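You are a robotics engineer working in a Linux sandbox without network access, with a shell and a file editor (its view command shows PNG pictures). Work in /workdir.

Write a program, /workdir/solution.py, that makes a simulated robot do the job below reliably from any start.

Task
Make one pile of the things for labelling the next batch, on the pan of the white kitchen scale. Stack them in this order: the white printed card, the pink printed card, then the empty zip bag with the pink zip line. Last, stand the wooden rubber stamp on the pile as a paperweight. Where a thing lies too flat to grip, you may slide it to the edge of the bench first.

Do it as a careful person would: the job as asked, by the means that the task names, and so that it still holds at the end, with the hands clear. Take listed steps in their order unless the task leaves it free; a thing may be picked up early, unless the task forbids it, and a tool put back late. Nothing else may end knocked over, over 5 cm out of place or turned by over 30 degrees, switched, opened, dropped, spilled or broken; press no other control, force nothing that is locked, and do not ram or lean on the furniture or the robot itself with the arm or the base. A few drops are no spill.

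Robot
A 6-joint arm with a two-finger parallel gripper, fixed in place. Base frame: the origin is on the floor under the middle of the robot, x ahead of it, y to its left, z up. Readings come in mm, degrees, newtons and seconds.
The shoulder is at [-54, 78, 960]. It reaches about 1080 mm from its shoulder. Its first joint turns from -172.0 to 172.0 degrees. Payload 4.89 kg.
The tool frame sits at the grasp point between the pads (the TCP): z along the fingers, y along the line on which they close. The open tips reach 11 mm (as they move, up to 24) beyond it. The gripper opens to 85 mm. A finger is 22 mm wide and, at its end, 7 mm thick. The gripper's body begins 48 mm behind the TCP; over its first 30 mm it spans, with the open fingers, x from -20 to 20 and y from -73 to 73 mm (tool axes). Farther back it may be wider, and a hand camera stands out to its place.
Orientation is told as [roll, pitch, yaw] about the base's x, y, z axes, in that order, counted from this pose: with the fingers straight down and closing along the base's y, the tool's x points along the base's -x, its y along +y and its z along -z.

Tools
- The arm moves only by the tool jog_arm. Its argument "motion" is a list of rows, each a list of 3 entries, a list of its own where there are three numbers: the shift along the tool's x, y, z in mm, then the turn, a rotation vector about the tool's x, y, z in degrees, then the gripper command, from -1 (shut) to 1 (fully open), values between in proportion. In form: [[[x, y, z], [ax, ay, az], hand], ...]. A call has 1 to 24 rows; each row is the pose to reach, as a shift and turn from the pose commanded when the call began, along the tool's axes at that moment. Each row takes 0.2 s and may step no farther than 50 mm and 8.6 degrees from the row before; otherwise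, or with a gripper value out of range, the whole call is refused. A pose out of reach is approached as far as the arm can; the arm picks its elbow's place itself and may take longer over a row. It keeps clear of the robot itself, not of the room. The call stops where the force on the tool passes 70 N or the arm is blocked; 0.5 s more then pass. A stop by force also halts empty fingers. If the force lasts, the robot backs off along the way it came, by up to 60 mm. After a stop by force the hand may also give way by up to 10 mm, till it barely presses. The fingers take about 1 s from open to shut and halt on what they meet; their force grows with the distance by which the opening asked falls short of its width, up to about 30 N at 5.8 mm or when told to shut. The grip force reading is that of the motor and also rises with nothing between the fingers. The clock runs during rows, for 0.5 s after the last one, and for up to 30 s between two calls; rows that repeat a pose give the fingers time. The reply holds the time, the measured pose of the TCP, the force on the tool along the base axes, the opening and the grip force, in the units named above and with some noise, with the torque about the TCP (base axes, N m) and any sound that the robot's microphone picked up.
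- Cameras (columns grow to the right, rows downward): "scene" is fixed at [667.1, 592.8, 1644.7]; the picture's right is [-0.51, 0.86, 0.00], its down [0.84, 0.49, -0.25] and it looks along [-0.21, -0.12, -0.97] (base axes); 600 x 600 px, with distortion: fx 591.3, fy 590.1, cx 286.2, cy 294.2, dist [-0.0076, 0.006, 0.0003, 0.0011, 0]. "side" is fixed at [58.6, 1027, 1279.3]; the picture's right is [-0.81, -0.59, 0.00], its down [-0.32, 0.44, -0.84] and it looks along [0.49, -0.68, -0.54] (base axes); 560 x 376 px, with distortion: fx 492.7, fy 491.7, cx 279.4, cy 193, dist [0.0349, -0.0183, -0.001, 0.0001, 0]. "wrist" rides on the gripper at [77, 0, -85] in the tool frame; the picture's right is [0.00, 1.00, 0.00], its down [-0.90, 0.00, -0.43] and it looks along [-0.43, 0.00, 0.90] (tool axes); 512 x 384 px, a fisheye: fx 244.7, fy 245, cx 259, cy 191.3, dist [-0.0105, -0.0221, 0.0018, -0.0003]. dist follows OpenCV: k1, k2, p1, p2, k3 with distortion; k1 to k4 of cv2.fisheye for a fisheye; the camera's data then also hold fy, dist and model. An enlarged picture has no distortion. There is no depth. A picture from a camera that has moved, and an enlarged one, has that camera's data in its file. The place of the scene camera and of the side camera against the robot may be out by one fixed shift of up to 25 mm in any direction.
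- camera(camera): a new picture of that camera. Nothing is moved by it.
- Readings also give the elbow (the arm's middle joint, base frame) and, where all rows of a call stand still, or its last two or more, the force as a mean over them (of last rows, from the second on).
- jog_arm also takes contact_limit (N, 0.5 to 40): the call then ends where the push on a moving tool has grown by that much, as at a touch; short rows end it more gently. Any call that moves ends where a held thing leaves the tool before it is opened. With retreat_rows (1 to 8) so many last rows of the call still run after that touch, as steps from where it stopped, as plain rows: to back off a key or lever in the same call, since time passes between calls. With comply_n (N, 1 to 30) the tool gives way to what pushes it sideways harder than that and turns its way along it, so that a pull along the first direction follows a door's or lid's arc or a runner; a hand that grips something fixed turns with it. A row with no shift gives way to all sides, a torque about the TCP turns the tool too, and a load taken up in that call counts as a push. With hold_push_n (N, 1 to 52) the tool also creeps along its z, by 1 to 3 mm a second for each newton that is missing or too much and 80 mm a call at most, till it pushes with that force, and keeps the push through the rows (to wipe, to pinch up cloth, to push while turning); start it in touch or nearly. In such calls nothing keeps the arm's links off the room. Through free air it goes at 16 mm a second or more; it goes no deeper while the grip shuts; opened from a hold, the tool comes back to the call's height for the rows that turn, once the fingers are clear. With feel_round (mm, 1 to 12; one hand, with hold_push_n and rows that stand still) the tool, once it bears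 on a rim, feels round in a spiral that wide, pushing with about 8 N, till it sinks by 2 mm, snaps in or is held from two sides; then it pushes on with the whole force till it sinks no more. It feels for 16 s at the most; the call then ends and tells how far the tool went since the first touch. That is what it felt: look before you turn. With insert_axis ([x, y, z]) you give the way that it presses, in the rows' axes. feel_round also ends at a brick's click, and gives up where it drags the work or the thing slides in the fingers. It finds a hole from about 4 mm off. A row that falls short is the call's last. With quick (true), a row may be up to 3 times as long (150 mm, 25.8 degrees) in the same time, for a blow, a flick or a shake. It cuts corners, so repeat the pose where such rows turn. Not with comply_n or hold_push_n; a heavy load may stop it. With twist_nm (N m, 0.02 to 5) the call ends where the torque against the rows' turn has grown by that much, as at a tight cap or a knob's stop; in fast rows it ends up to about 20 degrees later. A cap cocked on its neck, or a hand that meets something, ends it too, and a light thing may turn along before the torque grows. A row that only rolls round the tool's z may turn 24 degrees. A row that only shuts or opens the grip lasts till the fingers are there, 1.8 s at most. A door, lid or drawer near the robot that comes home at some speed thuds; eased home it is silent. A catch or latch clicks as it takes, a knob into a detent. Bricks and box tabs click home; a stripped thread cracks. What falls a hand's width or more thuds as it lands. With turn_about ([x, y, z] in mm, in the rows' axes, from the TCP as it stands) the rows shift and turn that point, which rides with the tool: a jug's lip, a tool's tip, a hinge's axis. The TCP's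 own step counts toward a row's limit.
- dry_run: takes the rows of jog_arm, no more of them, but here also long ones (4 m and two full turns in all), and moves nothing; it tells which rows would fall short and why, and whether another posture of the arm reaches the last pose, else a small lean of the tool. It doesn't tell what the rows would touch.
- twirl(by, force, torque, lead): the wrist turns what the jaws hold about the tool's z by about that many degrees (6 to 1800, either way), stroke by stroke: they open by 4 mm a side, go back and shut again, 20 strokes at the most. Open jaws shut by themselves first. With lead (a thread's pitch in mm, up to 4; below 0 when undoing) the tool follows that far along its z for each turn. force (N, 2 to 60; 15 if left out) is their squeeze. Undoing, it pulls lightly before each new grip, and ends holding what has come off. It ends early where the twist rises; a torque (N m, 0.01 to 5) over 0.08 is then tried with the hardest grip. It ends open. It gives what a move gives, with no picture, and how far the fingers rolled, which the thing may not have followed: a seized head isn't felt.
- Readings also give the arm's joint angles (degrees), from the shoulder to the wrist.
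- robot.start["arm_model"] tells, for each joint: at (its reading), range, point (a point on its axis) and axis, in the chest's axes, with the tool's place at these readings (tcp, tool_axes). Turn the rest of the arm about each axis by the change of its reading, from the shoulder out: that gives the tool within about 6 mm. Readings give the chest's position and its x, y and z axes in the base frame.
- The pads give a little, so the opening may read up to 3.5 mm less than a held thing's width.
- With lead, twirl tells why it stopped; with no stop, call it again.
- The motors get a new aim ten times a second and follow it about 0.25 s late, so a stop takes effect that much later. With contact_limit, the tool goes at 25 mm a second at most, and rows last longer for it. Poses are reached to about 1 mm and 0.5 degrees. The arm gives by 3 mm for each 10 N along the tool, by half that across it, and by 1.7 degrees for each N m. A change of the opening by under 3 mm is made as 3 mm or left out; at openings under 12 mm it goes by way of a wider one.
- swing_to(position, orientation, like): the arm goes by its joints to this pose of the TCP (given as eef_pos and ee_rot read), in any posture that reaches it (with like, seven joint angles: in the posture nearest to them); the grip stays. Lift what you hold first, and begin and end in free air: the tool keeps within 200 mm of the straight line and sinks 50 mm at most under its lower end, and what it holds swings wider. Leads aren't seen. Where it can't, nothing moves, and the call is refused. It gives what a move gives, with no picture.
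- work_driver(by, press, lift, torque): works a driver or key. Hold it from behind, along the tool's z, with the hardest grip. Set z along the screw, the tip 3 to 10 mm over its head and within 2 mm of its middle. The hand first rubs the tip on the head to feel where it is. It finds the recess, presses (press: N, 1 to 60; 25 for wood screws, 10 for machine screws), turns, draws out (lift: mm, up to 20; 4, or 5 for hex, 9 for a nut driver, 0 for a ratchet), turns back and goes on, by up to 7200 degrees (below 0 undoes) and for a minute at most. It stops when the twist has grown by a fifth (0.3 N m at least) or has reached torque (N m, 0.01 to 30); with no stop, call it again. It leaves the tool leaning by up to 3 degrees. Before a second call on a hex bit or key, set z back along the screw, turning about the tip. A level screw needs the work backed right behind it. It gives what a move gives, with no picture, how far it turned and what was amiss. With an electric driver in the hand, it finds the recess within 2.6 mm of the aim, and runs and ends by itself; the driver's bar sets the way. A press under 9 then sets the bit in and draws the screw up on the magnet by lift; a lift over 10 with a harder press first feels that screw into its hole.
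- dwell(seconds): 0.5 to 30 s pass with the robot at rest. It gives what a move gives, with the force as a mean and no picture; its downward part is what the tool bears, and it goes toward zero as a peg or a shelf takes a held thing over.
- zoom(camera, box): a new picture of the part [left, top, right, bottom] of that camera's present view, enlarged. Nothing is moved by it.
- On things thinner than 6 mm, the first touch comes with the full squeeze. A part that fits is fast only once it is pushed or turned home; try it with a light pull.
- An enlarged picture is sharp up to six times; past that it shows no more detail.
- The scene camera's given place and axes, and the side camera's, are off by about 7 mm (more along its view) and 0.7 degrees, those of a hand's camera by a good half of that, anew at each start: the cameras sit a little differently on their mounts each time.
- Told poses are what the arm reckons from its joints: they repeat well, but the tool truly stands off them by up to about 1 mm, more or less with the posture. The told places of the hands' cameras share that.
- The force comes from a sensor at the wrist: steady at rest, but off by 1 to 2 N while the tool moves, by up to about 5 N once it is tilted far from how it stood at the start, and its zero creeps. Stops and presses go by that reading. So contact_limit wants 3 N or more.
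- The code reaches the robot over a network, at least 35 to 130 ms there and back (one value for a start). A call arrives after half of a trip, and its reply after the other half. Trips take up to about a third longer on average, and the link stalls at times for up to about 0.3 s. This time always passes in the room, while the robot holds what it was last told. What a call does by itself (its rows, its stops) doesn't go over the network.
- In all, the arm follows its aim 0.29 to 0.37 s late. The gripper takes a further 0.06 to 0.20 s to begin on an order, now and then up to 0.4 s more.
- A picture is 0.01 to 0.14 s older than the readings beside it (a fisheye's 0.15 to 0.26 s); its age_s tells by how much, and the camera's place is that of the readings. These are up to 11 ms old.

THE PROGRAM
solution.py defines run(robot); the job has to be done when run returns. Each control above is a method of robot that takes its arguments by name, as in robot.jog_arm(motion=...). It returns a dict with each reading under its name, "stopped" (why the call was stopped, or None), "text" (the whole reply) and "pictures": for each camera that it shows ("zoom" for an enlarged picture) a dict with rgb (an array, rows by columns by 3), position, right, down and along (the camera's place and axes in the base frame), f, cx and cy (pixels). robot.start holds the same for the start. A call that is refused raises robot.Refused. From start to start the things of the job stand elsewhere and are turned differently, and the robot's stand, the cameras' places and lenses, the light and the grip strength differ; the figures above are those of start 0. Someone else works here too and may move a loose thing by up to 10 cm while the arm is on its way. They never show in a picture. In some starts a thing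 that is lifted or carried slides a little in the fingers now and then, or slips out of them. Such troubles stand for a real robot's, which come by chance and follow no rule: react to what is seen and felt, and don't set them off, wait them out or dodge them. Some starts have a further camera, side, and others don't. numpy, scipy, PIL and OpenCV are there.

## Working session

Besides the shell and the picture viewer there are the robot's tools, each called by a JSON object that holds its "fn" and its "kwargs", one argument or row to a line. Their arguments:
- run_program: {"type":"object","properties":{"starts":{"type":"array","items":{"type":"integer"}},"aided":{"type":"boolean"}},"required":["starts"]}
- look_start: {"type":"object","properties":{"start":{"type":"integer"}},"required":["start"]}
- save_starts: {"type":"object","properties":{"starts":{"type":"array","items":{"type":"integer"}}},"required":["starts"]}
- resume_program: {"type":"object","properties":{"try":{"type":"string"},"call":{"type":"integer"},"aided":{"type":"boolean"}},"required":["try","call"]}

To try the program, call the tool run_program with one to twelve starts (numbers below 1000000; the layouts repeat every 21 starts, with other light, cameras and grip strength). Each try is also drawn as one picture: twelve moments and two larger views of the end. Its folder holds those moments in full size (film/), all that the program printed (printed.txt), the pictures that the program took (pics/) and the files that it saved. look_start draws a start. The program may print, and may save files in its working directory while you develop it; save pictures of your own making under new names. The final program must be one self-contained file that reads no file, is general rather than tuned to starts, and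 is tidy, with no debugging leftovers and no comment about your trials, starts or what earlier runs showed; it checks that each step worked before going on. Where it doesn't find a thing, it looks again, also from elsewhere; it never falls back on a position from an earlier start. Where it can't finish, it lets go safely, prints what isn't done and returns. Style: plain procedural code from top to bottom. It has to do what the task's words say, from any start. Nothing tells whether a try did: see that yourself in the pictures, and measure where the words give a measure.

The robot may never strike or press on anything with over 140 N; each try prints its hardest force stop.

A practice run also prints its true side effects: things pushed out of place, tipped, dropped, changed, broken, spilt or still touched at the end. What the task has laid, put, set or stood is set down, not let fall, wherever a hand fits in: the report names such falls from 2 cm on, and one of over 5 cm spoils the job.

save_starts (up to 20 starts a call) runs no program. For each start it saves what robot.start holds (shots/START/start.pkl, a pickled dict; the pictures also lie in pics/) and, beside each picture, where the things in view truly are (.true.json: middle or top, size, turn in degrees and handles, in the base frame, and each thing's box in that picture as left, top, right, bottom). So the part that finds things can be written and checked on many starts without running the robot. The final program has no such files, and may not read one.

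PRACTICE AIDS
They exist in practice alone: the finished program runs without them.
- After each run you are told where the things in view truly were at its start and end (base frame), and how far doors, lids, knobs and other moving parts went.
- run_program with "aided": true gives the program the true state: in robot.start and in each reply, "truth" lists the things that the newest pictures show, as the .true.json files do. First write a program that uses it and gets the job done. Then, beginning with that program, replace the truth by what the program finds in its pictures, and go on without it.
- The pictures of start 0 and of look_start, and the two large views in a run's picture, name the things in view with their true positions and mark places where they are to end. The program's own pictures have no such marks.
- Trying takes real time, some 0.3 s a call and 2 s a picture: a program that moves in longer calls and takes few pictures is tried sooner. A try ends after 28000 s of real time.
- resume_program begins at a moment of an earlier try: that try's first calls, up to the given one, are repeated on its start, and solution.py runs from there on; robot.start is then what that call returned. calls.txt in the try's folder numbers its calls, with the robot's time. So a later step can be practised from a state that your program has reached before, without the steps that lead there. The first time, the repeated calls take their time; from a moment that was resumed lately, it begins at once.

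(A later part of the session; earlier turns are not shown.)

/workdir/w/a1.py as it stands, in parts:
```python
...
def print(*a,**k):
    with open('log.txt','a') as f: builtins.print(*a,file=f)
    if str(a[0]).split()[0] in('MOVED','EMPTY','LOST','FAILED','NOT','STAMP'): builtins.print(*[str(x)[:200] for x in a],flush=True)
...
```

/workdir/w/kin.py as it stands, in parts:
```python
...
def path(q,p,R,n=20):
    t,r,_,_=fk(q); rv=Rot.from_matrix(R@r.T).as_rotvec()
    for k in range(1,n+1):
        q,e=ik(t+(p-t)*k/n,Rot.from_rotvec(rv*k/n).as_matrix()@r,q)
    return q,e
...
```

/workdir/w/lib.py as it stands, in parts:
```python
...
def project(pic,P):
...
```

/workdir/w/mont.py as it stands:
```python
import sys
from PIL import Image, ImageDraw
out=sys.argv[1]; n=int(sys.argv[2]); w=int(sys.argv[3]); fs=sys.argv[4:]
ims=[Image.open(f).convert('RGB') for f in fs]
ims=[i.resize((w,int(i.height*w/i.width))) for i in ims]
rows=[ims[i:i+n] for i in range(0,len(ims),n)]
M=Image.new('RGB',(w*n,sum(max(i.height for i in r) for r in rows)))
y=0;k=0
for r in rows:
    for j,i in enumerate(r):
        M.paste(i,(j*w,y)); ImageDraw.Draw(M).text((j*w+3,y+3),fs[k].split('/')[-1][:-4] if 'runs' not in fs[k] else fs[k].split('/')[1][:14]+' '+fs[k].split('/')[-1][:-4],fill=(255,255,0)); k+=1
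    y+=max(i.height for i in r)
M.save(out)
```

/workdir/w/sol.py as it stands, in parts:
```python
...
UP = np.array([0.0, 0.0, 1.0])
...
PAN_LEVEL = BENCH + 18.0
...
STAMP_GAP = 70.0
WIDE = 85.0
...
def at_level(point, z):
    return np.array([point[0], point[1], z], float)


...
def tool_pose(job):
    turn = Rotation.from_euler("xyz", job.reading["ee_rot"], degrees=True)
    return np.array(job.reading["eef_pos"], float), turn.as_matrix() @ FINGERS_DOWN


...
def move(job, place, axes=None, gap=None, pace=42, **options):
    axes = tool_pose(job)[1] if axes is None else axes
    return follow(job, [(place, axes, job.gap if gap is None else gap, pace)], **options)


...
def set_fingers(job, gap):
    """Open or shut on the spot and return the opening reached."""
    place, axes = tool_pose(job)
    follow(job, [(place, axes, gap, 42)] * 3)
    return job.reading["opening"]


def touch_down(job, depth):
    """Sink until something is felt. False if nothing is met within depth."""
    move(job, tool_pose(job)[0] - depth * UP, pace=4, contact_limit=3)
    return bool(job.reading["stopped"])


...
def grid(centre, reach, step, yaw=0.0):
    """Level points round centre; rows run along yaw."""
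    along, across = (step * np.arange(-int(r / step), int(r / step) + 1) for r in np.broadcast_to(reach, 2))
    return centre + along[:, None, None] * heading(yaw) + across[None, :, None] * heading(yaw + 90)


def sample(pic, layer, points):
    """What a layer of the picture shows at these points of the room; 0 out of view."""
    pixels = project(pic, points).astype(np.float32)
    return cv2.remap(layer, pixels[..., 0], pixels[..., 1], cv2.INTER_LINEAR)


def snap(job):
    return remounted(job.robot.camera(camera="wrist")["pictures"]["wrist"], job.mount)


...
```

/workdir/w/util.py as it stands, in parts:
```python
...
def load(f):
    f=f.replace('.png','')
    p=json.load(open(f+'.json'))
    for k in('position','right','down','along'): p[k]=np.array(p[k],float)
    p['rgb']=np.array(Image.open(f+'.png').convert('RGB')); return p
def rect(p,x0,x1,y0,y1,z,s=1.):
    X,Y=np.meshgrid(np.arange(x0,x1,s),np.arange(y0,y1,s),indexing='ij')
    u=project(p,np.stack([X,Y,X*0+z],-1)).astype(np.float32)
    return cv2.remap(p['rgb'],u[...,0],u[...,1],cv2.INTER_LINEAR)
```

```bash
cd /workdir && tail -n 30 runs/028_start105/calls.txt | tr '\n' ';'; d=runs/028_start105/pics; python w/mont.py /tmp/m105.png 3 420 $d/096_wrist.png $d/098_wrist.png $d/108_wrist.png $d/110_wrist.png $d/112_wrist.png $d/125_wrist.png
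```

```text
72 143.1 s camera;73 143.4 s zoom;74 146.9 s jog_arm;75 148.1 s jog_arm;76 148.2 s camera;77 149.9 s jog_arm;78 150.1 s camera;79 151.4 s jog_arm;80 154.2 s jog_arm;81 156.5 s jog_arm;82 160.7 s jog_arm;83 163.3 s jog_arm;84 165.0 s jog_arm;85 166.7 s jog_arm;86 166.9 s camera;87 168.4 s jog_arm;88 168.5 s camera;89 170.3 s jog_arm;90 170.5 s camera;91 171.9 s jog_arm;92 174.5 s jog_arm;93 176.8 s jog_arm;94 180.4 s jog_arm;95 180.5 s camera;96 181.6 s jog_arm;97 184.1 s jog_arm;98 186.2 s jog_arm;99 188.0 s jog_arm;100 189.2 s jog_arm;101 189.4 s camera;
```

View /tmp/m105.png

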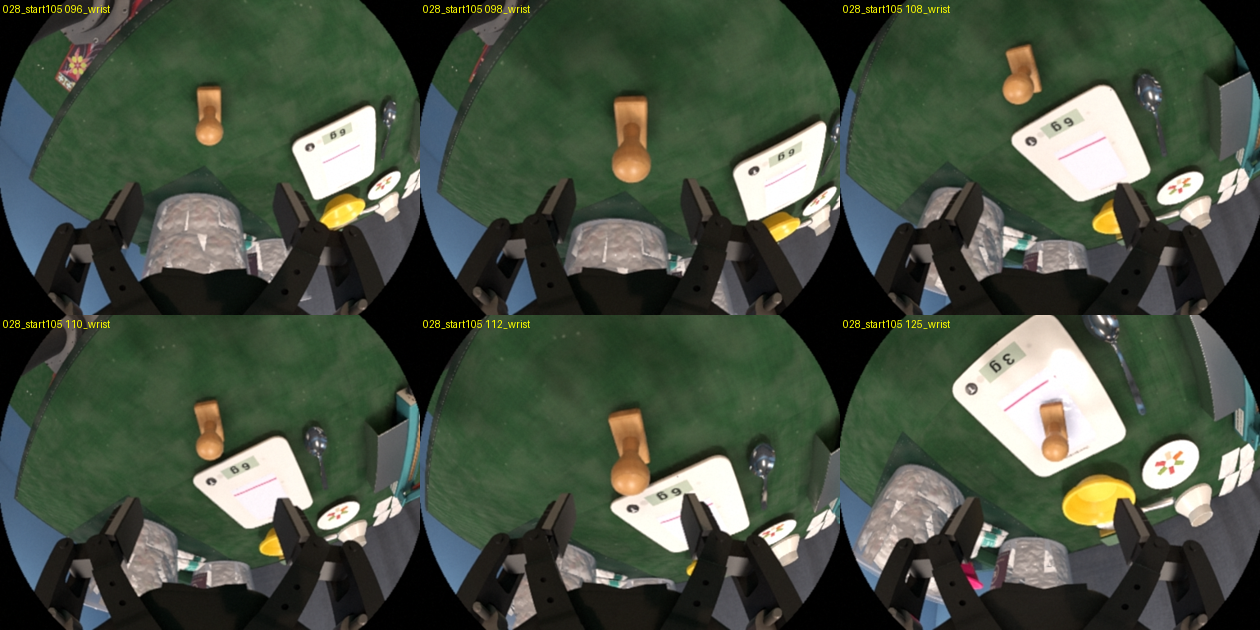

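```bash
cd /workdir && ls runs/028_start105/film; python - <<'E'
import glob
from PIL import Image, ImageDraw
ims=[]
for s in range(105,116):
    p=sorted(glob.glob(f'runs/028_start{s}/pics/*_wrist.png'))[-1]
    im=Image.open(p).convert('RGB').crop((110,0,370,220)).resize((390,330))
    ImageDraw.Draw(im).text((3,3),str(s),fill='yellow'); ims.append(im)
W=Image.new('RGB',(390*4,330*3))
for i,im in enumerate(ims): W.paste(im,(390*(i%4),330*(i//4)))
W.save('/tmp/ends028.png')
E
```

```text
00_0s.png
01_7s.png
02_29s.png
03_43s.png
04_55s.png
05_78s.png
06_89s.png
07_112s.png
08_130s.png
09_148s.png
10_175s.png
11_189s.png
```

View /tmp/ends028.png

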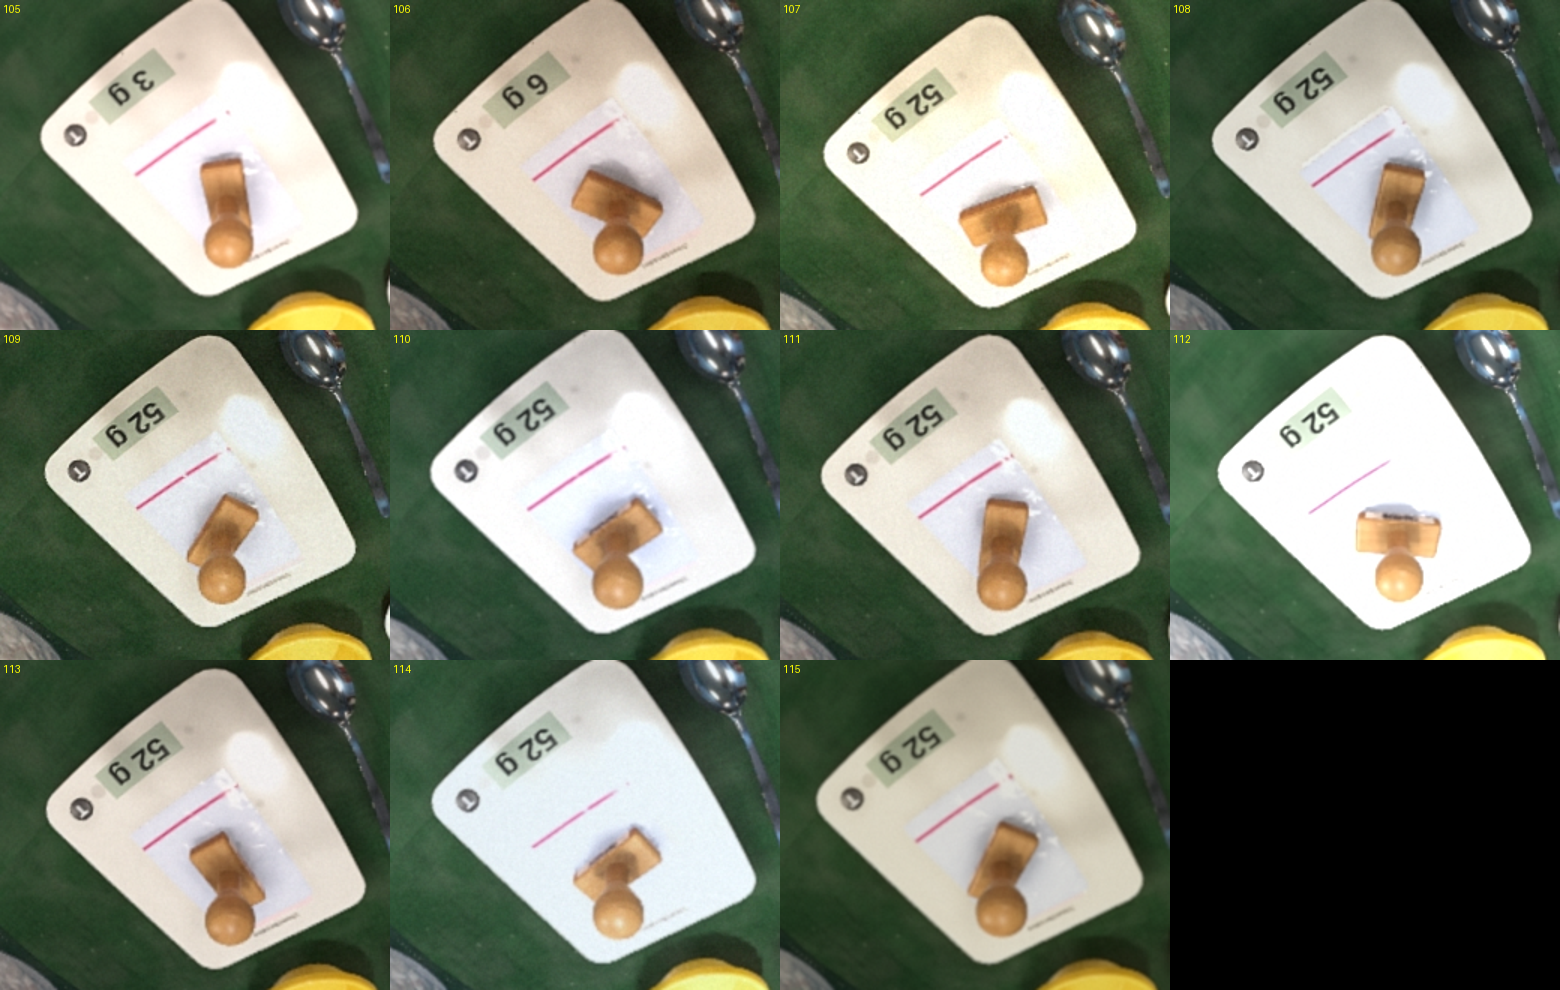

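View /workdir/runs/028_start105/film.png

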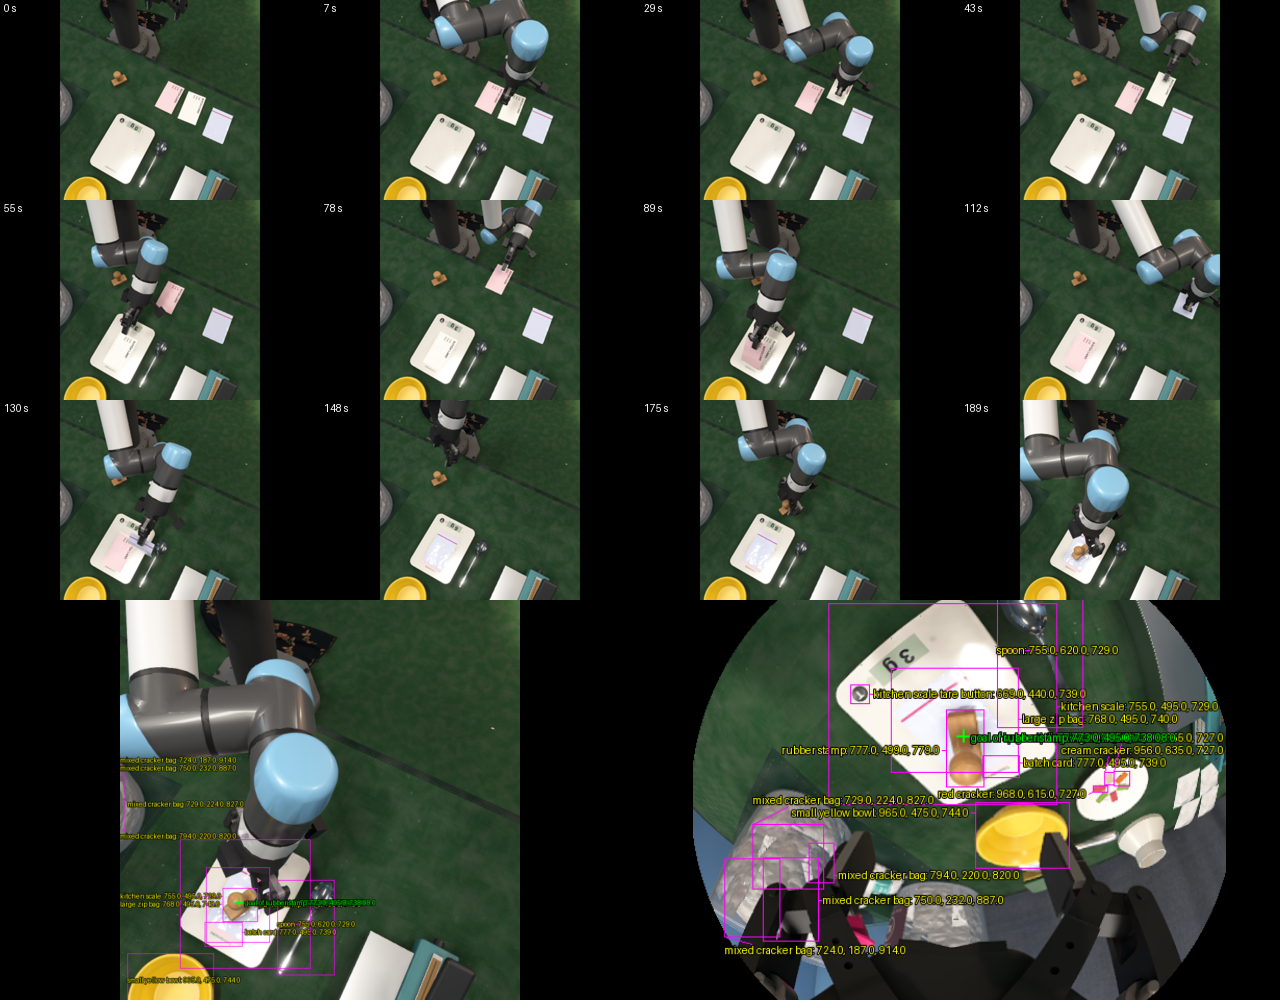

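```bash
cd /workdir
cat > w/p_watch.py <<'E'
import numpy as np
from PIL import Image
def run(robot):
    ims=[]
    for i in range(12):
        r=robot.camera(camera="wrist")
        ims.append(r["pictures"]["wrist"]["rgb"][0:220,110:370])
        robot.dwell(seconds=0.5 if i<8 else 3)
    Image.fromarray(np.vstack([np.hstack(ims[:6]),np.hstack(ims[6:])]).astype(np.uint8)).save("watch.png")
E
cp w/p_watch.py solution.py; tail -n 2 runs/028_start106/calls.txt
```

```text
89 170.0 s jog_arm
90 170.2 s camera
```

{"fn": "resume_program", "kwargs": {
  "try": "028_start105",
  "call": 101
}}

```text
start 105: the program ran to its end; ended at 215 s after 24 calls; force stops 0; side effects: none; picture: runs/029_start105/film.png
truly, at the start (base frame, mm): spare white card middle [490.0, 660.0, 722.0], its own corners [[429.0, 618.0, 720.0], [556.0, 627.0, 720.0], [551.0, 702.0, 720.0], [424.0, 693.0, 720.0]], 100% lying open; kitchen scale pan top [773.0, 495.0, 738.0], turned -90.0 degrees; batch card middle [490.0, 560.0, 722.0], its own corners [[427.0, 522.0, 720.0], [553.0, 522.0, 720.0], [553.0, 598.0, 720.0], [427.0, 598.0, 720.0]], 100% lying open; large zip bag middle [508.0, 780.0, 721.0], its own corners [[574.0, 740.0, 721.0], [571.0, 825.0, 721.0], [446.0, 820.0, 720.0], [449.0, 735.0, 720.0]], 100% lying open; rubber stamp middle [524.0, 339.0, 759.0], turned -33.0 degrees; kitchen scale tare button middle [669.0, 440.0, 739.0], slid to -0.0 (shut 0.0, open 2.0); mixed cracker bag middle [682.0, 188.0, 908.0], turned -110.0 degrees
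truly, at the end (base frame, mm): spare white card middle [774.0, 495.0, 739.0], its own corners [[710.0, 457.0, 739.0], [837.0, 456.0, 738.0], [838.0, 532.0, 738.0], [711.0, 533.0, 738.0]], 100% lying open; kitchen scale pan top [773.0, 495.0, 738.0], turned -90.0 degrees; batch card middle [777.0, 495.0, 739.0], its own corners [[713.0, 457.0, 739.0], [840.0, 457.0, 739.0], [841.0, 533.0, 739.0], [714.0, 533.0, 739.0]], 100% lying open; large zip bag middle [768.0, 495.0, 740.0], its own corners [[833.0, 453.0, 740.0], [833.0, 538.0, 741.0], [708.0, 537.0, 739.0], [708.0, 453.0, 740.0]], 100% lying open; rubber stamp middle [777.0, 499.0, 779.0], turned -25.0 degrees; kitchen scale middle [755.0, 495.0, 729.0], turned -90.0 degrees; kitchen scale tare button middle [669.0, 440.0, 739.0], slid to -0.0 (shut 0.0, open 2.0); spoon middle [755.0, 620.0, 729.0], turned 178.0 degrees; mixed cracker bag middle [750.0, 232.0, 887.0], turned -167.0 degrees; small yellow bowl middle [965.0, 475.0, 744.0], turned 0.0 degrees; mixed cracker bag middle [729.0, 224.0, 827.0], turned -142.0 degrees; cream cracker middle [956.0, 635.0, 727.0], turned 180.0 degrees; red cracker middle [968.0, 615.0, 727.0], turned -120.0 degrees; mixed cracker bag middle [794.0, 220.0, 820.0], turned 154.0 degrees; mixed cracker bag middle [724.0, 187.0, 914.0], turned -171.0 degrees; orange cracker middle [968.0, 655.0, 727.0], turned 120.0 degrees
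truly, parts that move: kitchen scale tare button slides from 0 (shut) to 2 (open) mm: -0 at the start, -0 to -0 on the way, -0 at the end; sealer timer dial turns from -120 (shut) to 120 (open) degrees: -85.7 at the start, -85.7 to -85.7 on the way, -85.7 at the end; sealer arm turns from -22 (shut) to 0 (open) degrees: -22 at the start, -22 to -22 on the way, -22 at the end
```

{"fn": "resume_program", "kwargs": {
  "try": "028_start106",
  "call": 90
}}

```text
start 106: the program ran to its end; ended at 195 s after 24 calls; force stops 0; side effects: none; picture: runs/030_start106/film.png
truly, at the start (base frame, mm): spare white card middle [540.0, 560.0, 722.0], its own corners [[479.0, 518.0, 720.0], [606.0, 527.0, 720.0], [601.0, 602.0, 720.0], [474.0, 593.0, 720.0]], 100% lying open; kitchen scale pan top [823.0, 395.0, 738.0], turned -90.0 degrees; batch card middle [540.0, 460.0, 722.0], its own corners [[477.0, 422.0, 720.0], [603.0, 422.0, 720.0], [603.0, 498.0, 720.0], [477.0, 498.0, 720.0]], 100% lying open; large zip bag middle [558.0, 680.0, 721.0], its own corners [[624.0, 640.0, 721.0], [621.0, 725.0, 721.0], [496.0, 720.0, 720.0], [499.0, 635.0, 720.0]], 100% lying open; rubber stamp middle [513.0, 246.0, 759.0], turned 26.0 degrees; mixed cracker bag middle [732.0, 88.0, 908.0], turned -110.0 degrees; mixed cracker bag middle [724.0, 81.0, 851.0], turned -123.0 degrees; mixed cracker bag middle [774.0, 87.0, 914.0], turned -171.0 degrees; mixed cracker bag middle [713.0, 21.0, 886.0], turned -76.0 degrees; mixed cracker bag middle [800.0, 132.0, 887.0], turned -167.0 degrees; mixed cracker bag middle [779.0, 124.0, 827.0], turned -142.0 degrees; mixed cracker bag middle [772.0, -3.0, 918.0], turned 154.0 degrees; mixed cracker bag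 middle [724.0, 8.0, 821.0], turned -83.0 degrees; mixed cracker bag middle [824.0, 85.0, 859.0], turned -36.0 degrees; mixed cracker bag middle [747.0, 103.0, 770.0], turned -136.0 degrees; mixed cracker bag middle [836.0, 91.0, 891.0], turned 18.0 degrees
truly, at the end (base frame, mm): spare white card middle [824.0, 396.0, 739.0], its own corners [[761.0, 358.0, 739.0], [888.0, 358.0, 738.0], [888.0, 434.0, 738.0], [761.0, 433.0, 738.0]], 100% lying open; kitchen scale pan top [823.0, 395.0, 738.0], turned -90.0 degrees; batch card middle [827.0, 395.0, 739.0], its own corners [[763.0, 357.0, 739.0], [890.0, 358.0, 739.0], [890.0, 434.0, 739.0], [763.0, 433.0, 739.0]], 100% lying open; large zip bag middle [819.0, 397.0, 740.0], its own corners [[884.0, 357.0, 740.0], [882.0, 442.0, 740.0], [757.0, 438.0, 740.0], [759.0, 353.0, 740.0]], 100% lying open; rubber stamp middle [823.0, 396.0, 779.0], turned 26.0 degrees; kitchen scale middle [805.0, 395.0, 729.0], turned -90.0 degrees; kitchen scale tare button middle [719.0, 340.0, 739.0], slid to -0.0 (shut 0.0, open 2.0); spoon middle [805.0, 520.0, 729.0], turned 178.0 degrees; small yellow bowl middle [1015.0, 375.0, 744.0], turned 0.0 degrees; mixed cracker bag middle [800.0, 132.0, 887.0], turned -167.0 degrees; mixed cracker bag middle [871.0, 119.0, 890.0], turned 145.0 degrees; mixed cracker bag middle [779.0, 124.0, 827.0], turned -142.0 degrees; cream cracker middle [1006.0, 535.0, 727.0], turned 180.0 degrees; red cracker middle [1018.0, 515.0, 727.0], turned -120.0 degrees; mixed cracker bag middle [844.0, 120.0, 820.0], turned 154.0 degrees; orange cracker middle [1018.0, 555.0, 727.0], turned 120.0 degrees
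truly, parts that move: sealer timer dial turns from -120 (shut) to 120 (open) degrees: -85.7 at the start, -85.7 to -85.7 on the way, -85.7 at the end; sealer arm turns from -22 (shut) to 0 (open) degrees: -22 at the start, -22 to -22 on the way, -22 at the end; kitchen scale tare button slides from 0 (shut) to 2 (open) mm: -0 at the start, -0 to -0 on the way, -0 at the end
```

```bash
cd /workdir && cp w/sol.py solution.py; python w/mont.py /tmp/w.png 1 1500 runs/029_start105/watch.png runs/030_start106/watch.png
```

```text
(no output)
```

View /tmp/w.png

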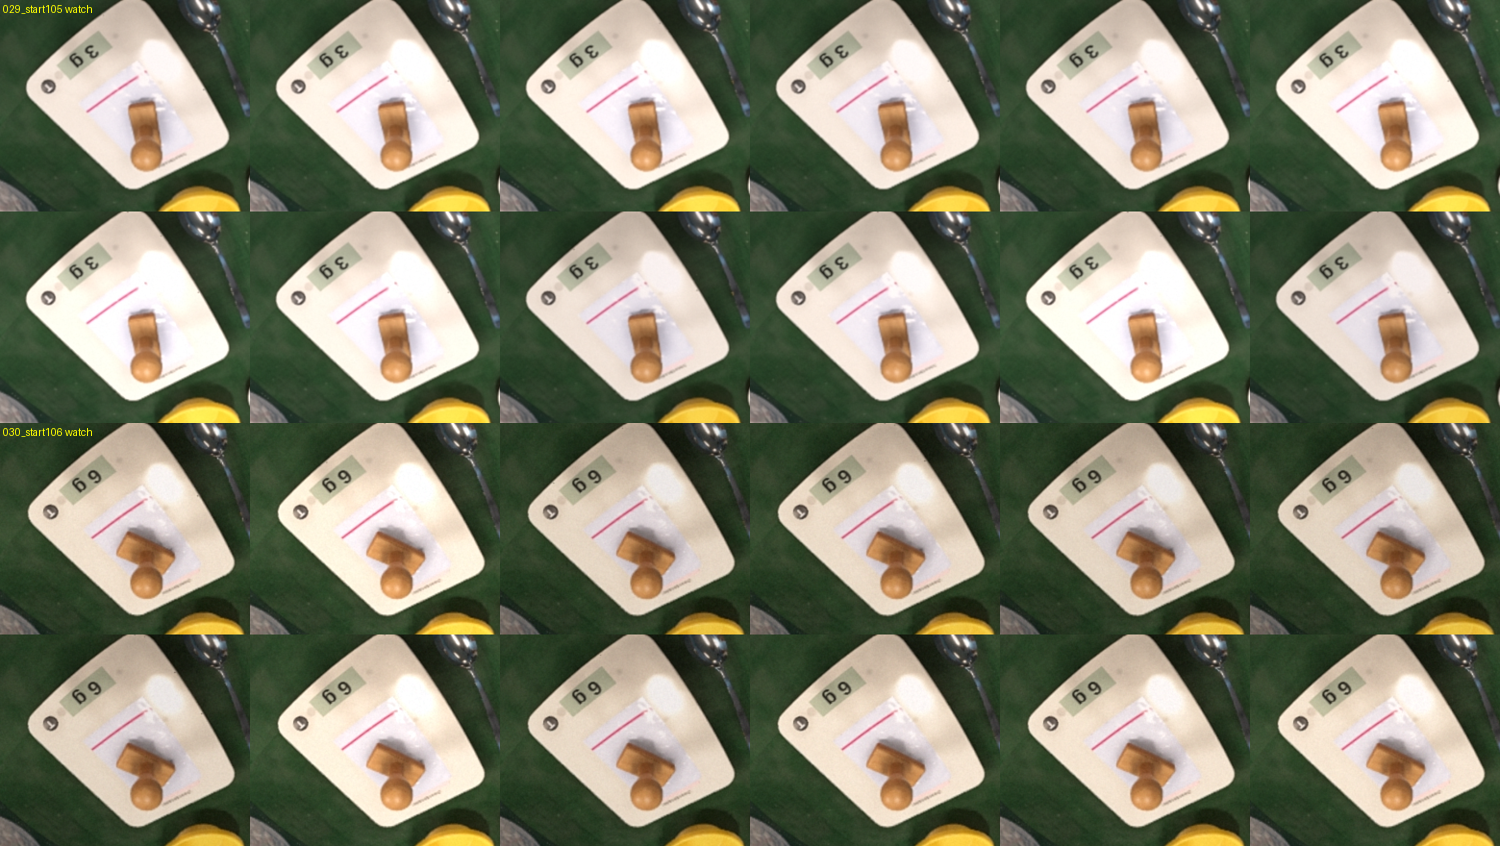

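```bash
cd /workdir && ls runs | tr '\n' ' '; echo; ls shots | tr '\n' ' '; echo; cat runs/028_start105/pics/125_wrist.json; echo; cat w/util.py; ls shots/5 shots/5/pics; python - <<'E'
import json
print(json.dumps(json.load(open('/workdir/shots/5/pics/000_scene.true.json')))[:2500])
E
```

```text
003_start0 004_start0 005_start0 006_start0 007_start0 008_start0 009_start0 010_start1 010_start10 010_start11 010_start12 010_start2 010_start3 010_start4 010_start5 010_start6 010_start7 010_start8 010_start9 011_start1 011_start2 012_start10 012_start11 012_start12 012_start13 012_start14 012_start3 012_start4 012_start5 012_start6 012_start7 012_start8 012_start9 013_start15 013_start16 014_start17 014_start18 015_start19 015_start20 015_start21 015_start22 015_start23 015_start24 015_start25 015_start26 015_start27 015_start28 015_start29 015_start30 016_start24 016_start26 016_start29 017_start24 017_start26 017_start29 018_start22 018_start25 018_start26 018_start30 019_start31 019_start32 019_start33 019_start34 020_start33 020_start34 020_start35 020_start36 020_start37 021_start37 022_start38 022_start39 022_start40 022_start41 023_start41 024_start40 025_start42 025_start43 025_start44 025_start45 026_start42 026_start44 026_start46 026_start47 027_start48 027_start49 027_start50 027_start51 027_start52 027_start53 028_start105 028_start106 028_start107 028_start108 028_start109 028_start110 028_start111 028_start112 028_start113 028_start114 028_start115 029_start105 030_start106 
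0 1 10 11 12 13 14 15 16 17 18 19 2 20 21 22 23 24 25 26 27 28 29 3 30 31 32 33 34 35 36 37 38 39 4 5 6 7 8 9 
{"position": [653.7, 576.5, 975.9], "right": [0.569, 0.8224, 0.0027], "down": [0.5757, -0.4006, 0.7127], "along": [0.5872, -0.4039, -0.7014], "f": 244.7, "cx": 259.0, "cy": 191.3, "fy": 245.0, "dist": [-0.0105, -0.0221, 0.0018, -0.0003], "model": "fisheye", "age_s": 0.235}
import sys, json, numpy as np, cv2, pickle
sys.path.insert(0,'/workdir/w')
from lib import project
from PIL import Image
def load(f):
    f=f.replace('.png','')
    p=json.load(open(f+'.json'))
    for k in('position','right','down','along'): p[k]=np.array(p[k],float)
    p['rgb']=np.array(Image.open(f+'.png').convert('RGB')); return p
def rect(p,x0,x1,y0,y1,z,s=1.):
    X,Y=np.meshgrid(np.arange(x0,x1,s),np.arange(y0,y1,s),indexing='ij')
    u=project(p,np.stack([X,Y,X*0+z],-1)).astype(np.float32)
    return cv2.remap(p['rgb'],u[...,0],u[...,1],cv2.INTER_LINEAR)
shots/5:
pics
start.pkl

shots/5/pics:
000_scene.json
000_scene.png
000_scene.true.json
000_side.json
000_side.png
000_side.true.json
000_wrist.json
000_wrist.png
000_wrist.true.json
{"time_s": 0.0, "things": [{"name": "spare white card", "centre": [490.0, 560.0, 722.0], "corners": [[551.0, 602.0, 720.0], [424.0, 593.0, 720.0], [429.0, 518.0, 720.0], [556.0, 527.0, 720.0]], "top_z": 723.0, "own_corners": [[429.0, 518.0, 720.0], [556.0, 527.0, 720.0], [551.0, 602.0, 720.0], [424.0, 593.0, 720.0]], "lies_open": 1.0, "box": [348, 207, 437, 313]}, {"name": "kitchen scale pan", "top": [773.0, 395.0, 738.0], "size": [146.0, 140.0], "yaw": -90.0}, {"name": "batch card", "centre": [490.0, 460.0, 722.0], "corners": [[553.0, 498.0, 720.0], [427.0, 498.0, 720.0], [427.0, 422.0, 720.0], [553.0, 422.0, 720.0]], "top_z": 723.0, "own_corners": [[427.0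, 422.0, 720.0], [553.0, 422.0, 720.0], [553.0, 498.0, 720.0], [427.0, 498.0, 720.0]], "lies_open": 1.0, "box": [279, 227, 362, 333]}, {"name": "large zip bag", "centre": [508.0, 680.0, 721.0], "corners": [[571.0, 725.0, 721.0], [446.0, 720.0, 720.0], [449.0, 635.0, 720.0], [574.0, 640.0, 721.0]], "top_z": 722.0, "own_corners": [[574.0, 640.0, 721.0], [571.0, 725.0, 721.0], [446.0, 720.0, 720.0], [449.0, 635.0, 720.0]], "lies_open": 1.0, "box": [437, 197, 530, 300]}, {"name": "rubber stamp", "centre": [495.0, 220.0, 759.0], "size": [62.0, 32.0, 78.0], "yaw": -40.0, "tilt": 0, "foot_top_z": [720.0, 798.0], "handles": [[495.0, 220.0, 781.0]], "box": [118, 305, 161, 359]}]}
```

```bash
cd /workdir && cat > w/disp.py <<'E'
# montage of the scale's display in every wrist picture that shows it: one row per run
import sys, glob, json, re, numpy as np, cv2
sys.path.insert(0,'/workdir/w')
from util import load, rect
from lib import project
from PIL import Image, ImageDraw
def pan(start):
    for f in glob.glob(f'/workdir/shots/{start%21}/pics/*.true.json'):
        for t in json.load(open(f))['things']:
            if t['name']=='kitchen scale pan': return np.array(t['top'])
out=sys.argv[1]; rows=[]
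for d in sys.argv[2:]:
    s=int(re.search(r'start(\d+)',d).group(1)); c=pan(s)
    tiles=[]
    for f in sorted(glob.glob(d+'/pics/*_wrist.png')):
        p=load(f); q=c+[-104,5,0]
        u=project(p,q[None])[0]; dist=np.linalg.norm(p['position']-q)
        if not(15<u[0]<497 and 8<u[1]<260 and dist<400) or (q-p['position'])@p['along']<0: continue
        im=rect(p,q[0]-20,q[0]+20,q[1]-35,q[1]+35,738.,1.0)[::-1,::-1]
        if im.mean()<110: continue
        im=Image.fromarray(np.ascontiguousarray(im)); ImageDraw.Draw(im).text((0,0),f[-13:-10],fill='red'); tiles.append(np.array(im))
    lab=Image.new('RGB',(90,40)); ImageDraw.Draw(lab).text((2,14),d.split('/')[-1],fill='yellow')
    rows.append([np.array(lab)]+tiles[-20:])
w=max(sum(t.shape[1] for t in r) for r in rows)
Image.fromarray(np.vstack([np.pad(np.hstack(r),((0,2),(0,w-sum(t.shape[1] for t in r)),(0,0))) for r in rows])).save(out)
E
python w/disp.py /tmp/d.png runs/028_* runs/025_* runs/027_* runs/026_* runs/020_*
```

```text
(no output)
```

View /tmp/d.png

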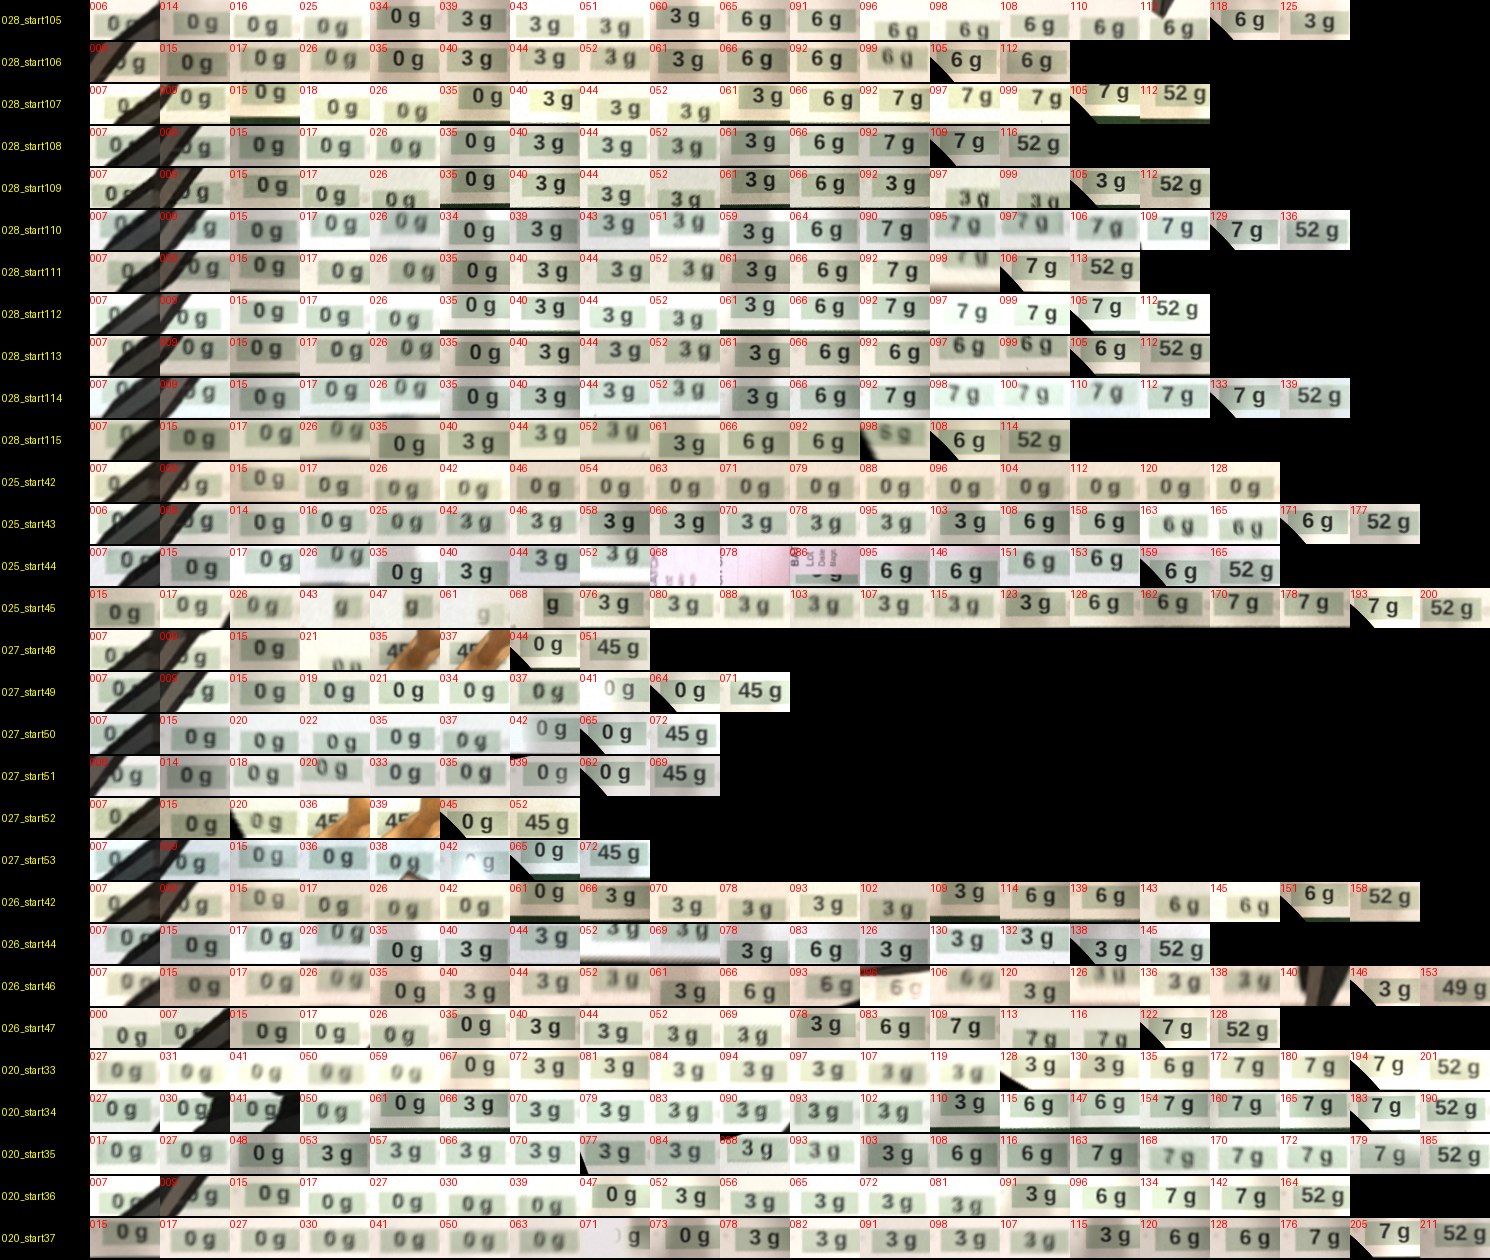

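```bash
cd /workdir && cat > w/p_reseat.py <<'E'


from PIL import Image, ImageDraw
def run(robot):
    s = robot.start
    job = SimpleNamespace(robot=robot, reading=s, gap=WIDE, mount=np.zeros(6), edge=None, inward=0.0,
                          scale=None, scale_yaw=0.0, sheets=[], stamp=None)
    job.reading = robot.dwell(seconds=0.5)
    place, axes = tool_pose(job)
    knob = place + 130 * axes[:, 2]
    centre = at_level(knob, PAN_LEVEL)
    rows = []
    def tile(label):
        pic = snap(job)
        im = sample(pic, pic["rgb"], grid(centre + [-104, 5, 0], (22, 38), 1))[::-1, ::-1]
        im = Image.fromarray(np.ascontiguousarray(im)); ImageDraw.Draw(im).text((0, 0), label, fill="red")
        rows[-1].append(np.array(im))
    for k in range(8):
        rows.append([])
        tile("pre")
        move(job, knob - 45 * axes[:, 2], axes, STAMP_GAP, 30)
        tile("near")
        move(job, knob, pace=10)
        set_fingers(job, 0)
        move(job, knob + 30 * UP, pace=12)
        tile("up")
        robot.dwell(seconds=2)
        tile("up2")
        move(job, knob + 8 * UP, pace=12)
        touch_down(job, 20)
        print(k, job.reading["eef_pos"], job.reading["force"])
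        job.reading = robot.dwell(seconds=0.5)
        print("   ", job.reading["eef_pos"], job.reading["force"])
        set_fingers(job, STAMP_GAP)
        move(job, knob - 60 * axes[:, 2], pace=30)
        for i in range(4):
            tile(f"t{i}")
        robot.dwell(seconds=2)
        tile("late")
    Image.fromarray(np.vstack([np.hstack(r) for r in rows])).save("watch.png")
E
cat w/sol.py w/p_reseat.py > solution.py
```

```text
(no output)
```

{"fn": "resume_program", "kwargs": {
  "try": "028_start105",
  "call": 101
}}

```text
start 105: the program ran to its end; ended at 355 s after 161 calls; force stops 0; side effects: none; picture: runs/031_start105/film.png
truly, at the start (base frame, mm): spare white card middle [490.0, 660.0, 722.0], its own corners [[429.0, 618.0, 720.0], [556.0, 627.0, 720.0], [551.0, 702.0, 720.0], [424.0, 693.0, 720.0]], 100% lying open; kitchen scale pan top [773.0, 495.0, 738.0], turned -90.0 degrees; batch card middle [490.0, 560.0, 722.0], its own corners [[427.0, 522.0, 720.0], [553.0, 522.0, 720.0], [553.0, 598.0, 720.0], [427.0, 598.0, 720.0]], 100% lying open; large zip bag middle [508.0, 780.0, 721.0], its own corners [[574.0, 740.0, 721.0], [571.0, 825.0, 721.0], [446.0, 820.0, 720.0], [449.0, 735.0, 720.0]], 100% lying open; rubber stamp middle [524.0, 339.0, 759.0], turned -33.0 degrees; kitchen scale tare button middle [669.0, 440.0, 739.0], slid to -0.0 (shut 0.0, open 2.0); mixed cracker bag middle [682.0, 188.0, 908.0], turned -110.0 degrees
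truly, at the end (base frame, mm): kitchen scale pan top [773.0, 495.0, 738.0], turned -90.0 degrees; batch card middle [777.0, 494.0, 739.0], its own corners [[713.0, 457.0, 739.0], [840.0, 455.0, 739.0], [841.0, 531.0, 739.0], [714.0, 533.0, 739.0]], 100% lying open; large zip bag middle [768.0, 494.0, 740.0], its own corners [[832.0, 451.0, 740.0], [833.0, 536.0, 740.0], [708.0, 537.0, 740.0], [707.0, 452.0, 740.0]], 100% lying open; rubber stamp middle [775.0, 496.0, 779.0], turned -26.0 degrees; kitchen scale middle [755.0, 495.0, 729.0], turned -90.0 degrees; kitchen scale tare button middle [669.0, 440.0, 739.0], slid to -0.0 (shut 0.0, open 2.0); spoon middle [755.0, 620.0, 729.0], turned 178.0 degrees; small yellow bowl middle [965.0, 475.0, 744.0], turned 0.0 degrees; red cracker middle [968.0, 615.0, 727.0], turned -120.0 degrees; cream cracker middle [956.0, 635.0, 727.0], turned 180.0 degrees; mixed cracker bag middle [750.0, 232.0, 887.0], turned -167.0 degrees; mixed cracker bag middle [729.0, 224.0, 827.0], turned -142.0 degrees; saucer middle [980.0, 635.0, 729.0], turned 0.0 degrees; green cracker middle [992.0, 615.0, 727.0], turned -60.0 degrees; orange cracker middle [968.0, 655.0, 727.0], turned 120.0 degrees; mixed cracker bag middle [794.0, 220.0, 820.0], turned 154.0 degrees
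truly, parts that move: kitchen scale tare button slides from 0 (shut) to 2 (open) mm: -0 at the start, -0 to -0 on the way, -0 at the end
0 [774.2, 494.6, 800.3] [0.3, -0.4, 1.5]
    [773.3, 494.0, 800.4] [0.1, -0.5, 1.2]
1 [773.4, 493.8, 799.6] [-0.2, -0.1, 1.0]
    [773.4, 493.8, 799.8] [-0.2, 0.2, 0.9]
2 [773.4, 494.2, 800.7] [0.0, 0.2, 1.5]
    [773.5, 494.2, 800.8] [-0.6, -0.1, 0.9]
3 [773.8, 494.5, 800.1] [0.3, -0.1, 1.5]
    [773.8, 494.5, 800.3] [0.2, -0.3, 1.3]
4 [773.1, 494.0, 800.0] [-0.2, 0.1, 2.1]
    [773.1, 494.1, 800.2] [0.0, -0.2, 1.3]
5 [773.3, 494.2, 799.9] [-0.3, 0.6, 1.4]
    [773.3, 494.2, 800.0] [-0.2, 0.1, 0.9]
6 [773.5, 494.5, 800.7] [-0.2, 0.2, 1.5]
    [773.5, 494.5, 800.9] [-0.5, 0.4, 0.8]
7 [774.0, 494.4, 800.1] [0.1, -0.3, 1.8]
    [774.0, 494.4, 800.3] [-0.3, 0.0, 1.0]
```

{"fn": "resume_program", "kwargs": {
  "try": "028_start106",
  "call": 90
}}

```text
start 106: the program ran to its end; ended at 333 s after 161 calls; force stops 0; side effects: none; picture: runs/032_start106/film.png
truly, at the start (base frame, mm): spare white card middle [540.0, 560.0, 722.0], its own corners [[479.0, 518.0, 720.0], [606.0, 527.0, 720.0], [601.0, 602.0, 720.0], [474.0, 593.0, 720.0]], 100% lying open; kitchen scale pan top [823.0, 395.0, 738.0], turned -90.0 degrees; batch card middle [540.0, 460.0, 722.0], its own corners [[477.0, 422.0, 720.0], [603.0, 422.0, 720.0], [603.0, 498.0, 720.0], [477.0, 498.0, 720.0]], 100% lying open; large zip bag middle [558.0, 680.0, 721.0], its own corners [[624.0, 640.0, 721.0], [621.0, 725.0, 721.0], [496.0, 720.0, 720.0], [499.0, 635.0, 720.0]], 100% lying open; rubber stamp middle [513.0, 246.0, 759.0], turned 26.0 degrees; mixed cracker bag middle [732.0, 88.0, 908.0], turned -110.0 degrees; mixed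 cracker bag middle [724.0, 81.0, 851.0], turned -123.0 degrees; mixed cracker bag middle [774.0, 87.0, 914.0], turned -171.0 degrees; mixed cracker bag middle [713.0, 21.0, 886.0], turned -76.0 degrees; mixed cracker bag middle [800.0, 132.0, 887.0], turned -167.0 degrees; mixed cracker bag middle [779.0, 124.0, 827.0], turned -142.0 degrees; mixed cracker bag middle [772.0, -3.0, 918.0], turned 154.0 degrees; mixed cracker bag middle [724.0, 8.0, 821.0], turned -83.0 degrees; mixed cracker bag middle [824.0, 85.0, 859.0], turned -36.0 degrees; mixed cracker bag middle [747.0, 103.0, 770.0], turned -136.0 degrees; mixed cracker bag middle [836.0, 91.0, 891.0], turned 18.0 degrees
truly, at the end (base frame, mm): kitchen scale pan top [823.0, 395.0, 738.0], turned -90.0 degrees; batch card middle [827.0, 395.0, 739.0], its own corners [[763.0, 357.0, 739.0], [890.0, 358.0, 739.0], [890.0, 434.0, 739.0], [763.0, 433.0, 739.0]], 100% lying open; large zip bag middle [819.0, 397.0, 740.0], its own corners [[884.0, 357.0, 740.0], [882.0, 442.0, 740.0], [757.0, 438.0, 740.0], [759.0, 354.0, 740.0]], 100% lying open; rubber stamp middle [825.0, 393.0, 779.0], turned 23.0 degrees; kitchen scale middle [805.0, 395.0, 729.0], turned -90.0 degrees; kitchen scale tare button middle [719.0, 340.0, 739.0], slid to -0.0 (shut 0.0, open 2.0); spoon middle [805.0, 520.0, 729.0], turned 178.0 degrees; small yellow bowl middle [1015.0, 375.0, 744.0], turned 0.0 degrees; cream cracker middle [1006.0, 535.0, 727.0], turned 180.0 degrees; red cracker middle [1018.0, 515.0, 727.0], turned -120.0 degrees; mixed cracker bag middle [800.0, 132.0, 887.0], turned -167.0 degrees; mixed cracker bag middle [779.0, 124.0, 827.0], turned -142.0 degrees; saucer middle [1030.0, 535.0, 729.0], turned 0.0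 degrees; orange cracker middle [1018.0, 555.0, 727.0], turned 120.0 degrees; green cracker middle [1042.0, 515.0, 727.0], turned -60.0 degrees; mixed cracker bag middle [844.0, 120.0, 820.0], turned 154.0 degrees
truly, parts that move: kitchen scale tare button slides from 0 (shut) to 2 (open) mm: -0 at the start, -0 to -0 on the way, -0 at the end
0 [823.3, 395.6, 799.3] [0.1, 0.2, 1.5]
    [823.3, 395.5, 799.5] [0.8, -0.2, 1.6]
1 [823.3, 394.7, 798.5] [0.6, -0.6, 1.5]
    [823.3, 394.6, 798.6] [0.8, -0.2, 1.5]
2 [823.1, 395.0, 798.7] [0.1, -0.1, 1.3]
    [823.1, 395.0, 798.9] [0.4, -0.2, 1.5]
3 [823.0, 395.3, 798.9] [0.4, -0.3, 1.0]
    [823.0, 395.3, 799.0] [0.4, -0.1, 0.9]
4 [823.5, 394.5, 799.3] [-0.3, -0.3, 1.7]
    [823.5, 394.5, 799.4] [0.6, -0.3, 1.8]
5 [823.6, 395.1, 799.0] [0.4, -0.6, 1.7]
    [823.6, 395.1, 799.1] [0.9, -0.4, 1.4]
6 [823.2, 395.2, 799.7] [0.1, -0.1, 1.5]
    [823.1, 395.2, 799.9] [0.0, -0.2, 1.5]
7 [822.5, 395.3, 799.2] [0.6, -0.3, 2.0]
    [822.5, 395.2, 799.4] [0.4, -0.1, 1.8]
```

```bash
cd /workdir && cp w/sol.py solution.py; python w/mont.py /tmp/w.png 2 700 runs/031_start105/watch.png runs/032_start106/watch.png
```

```text
(no output)
```

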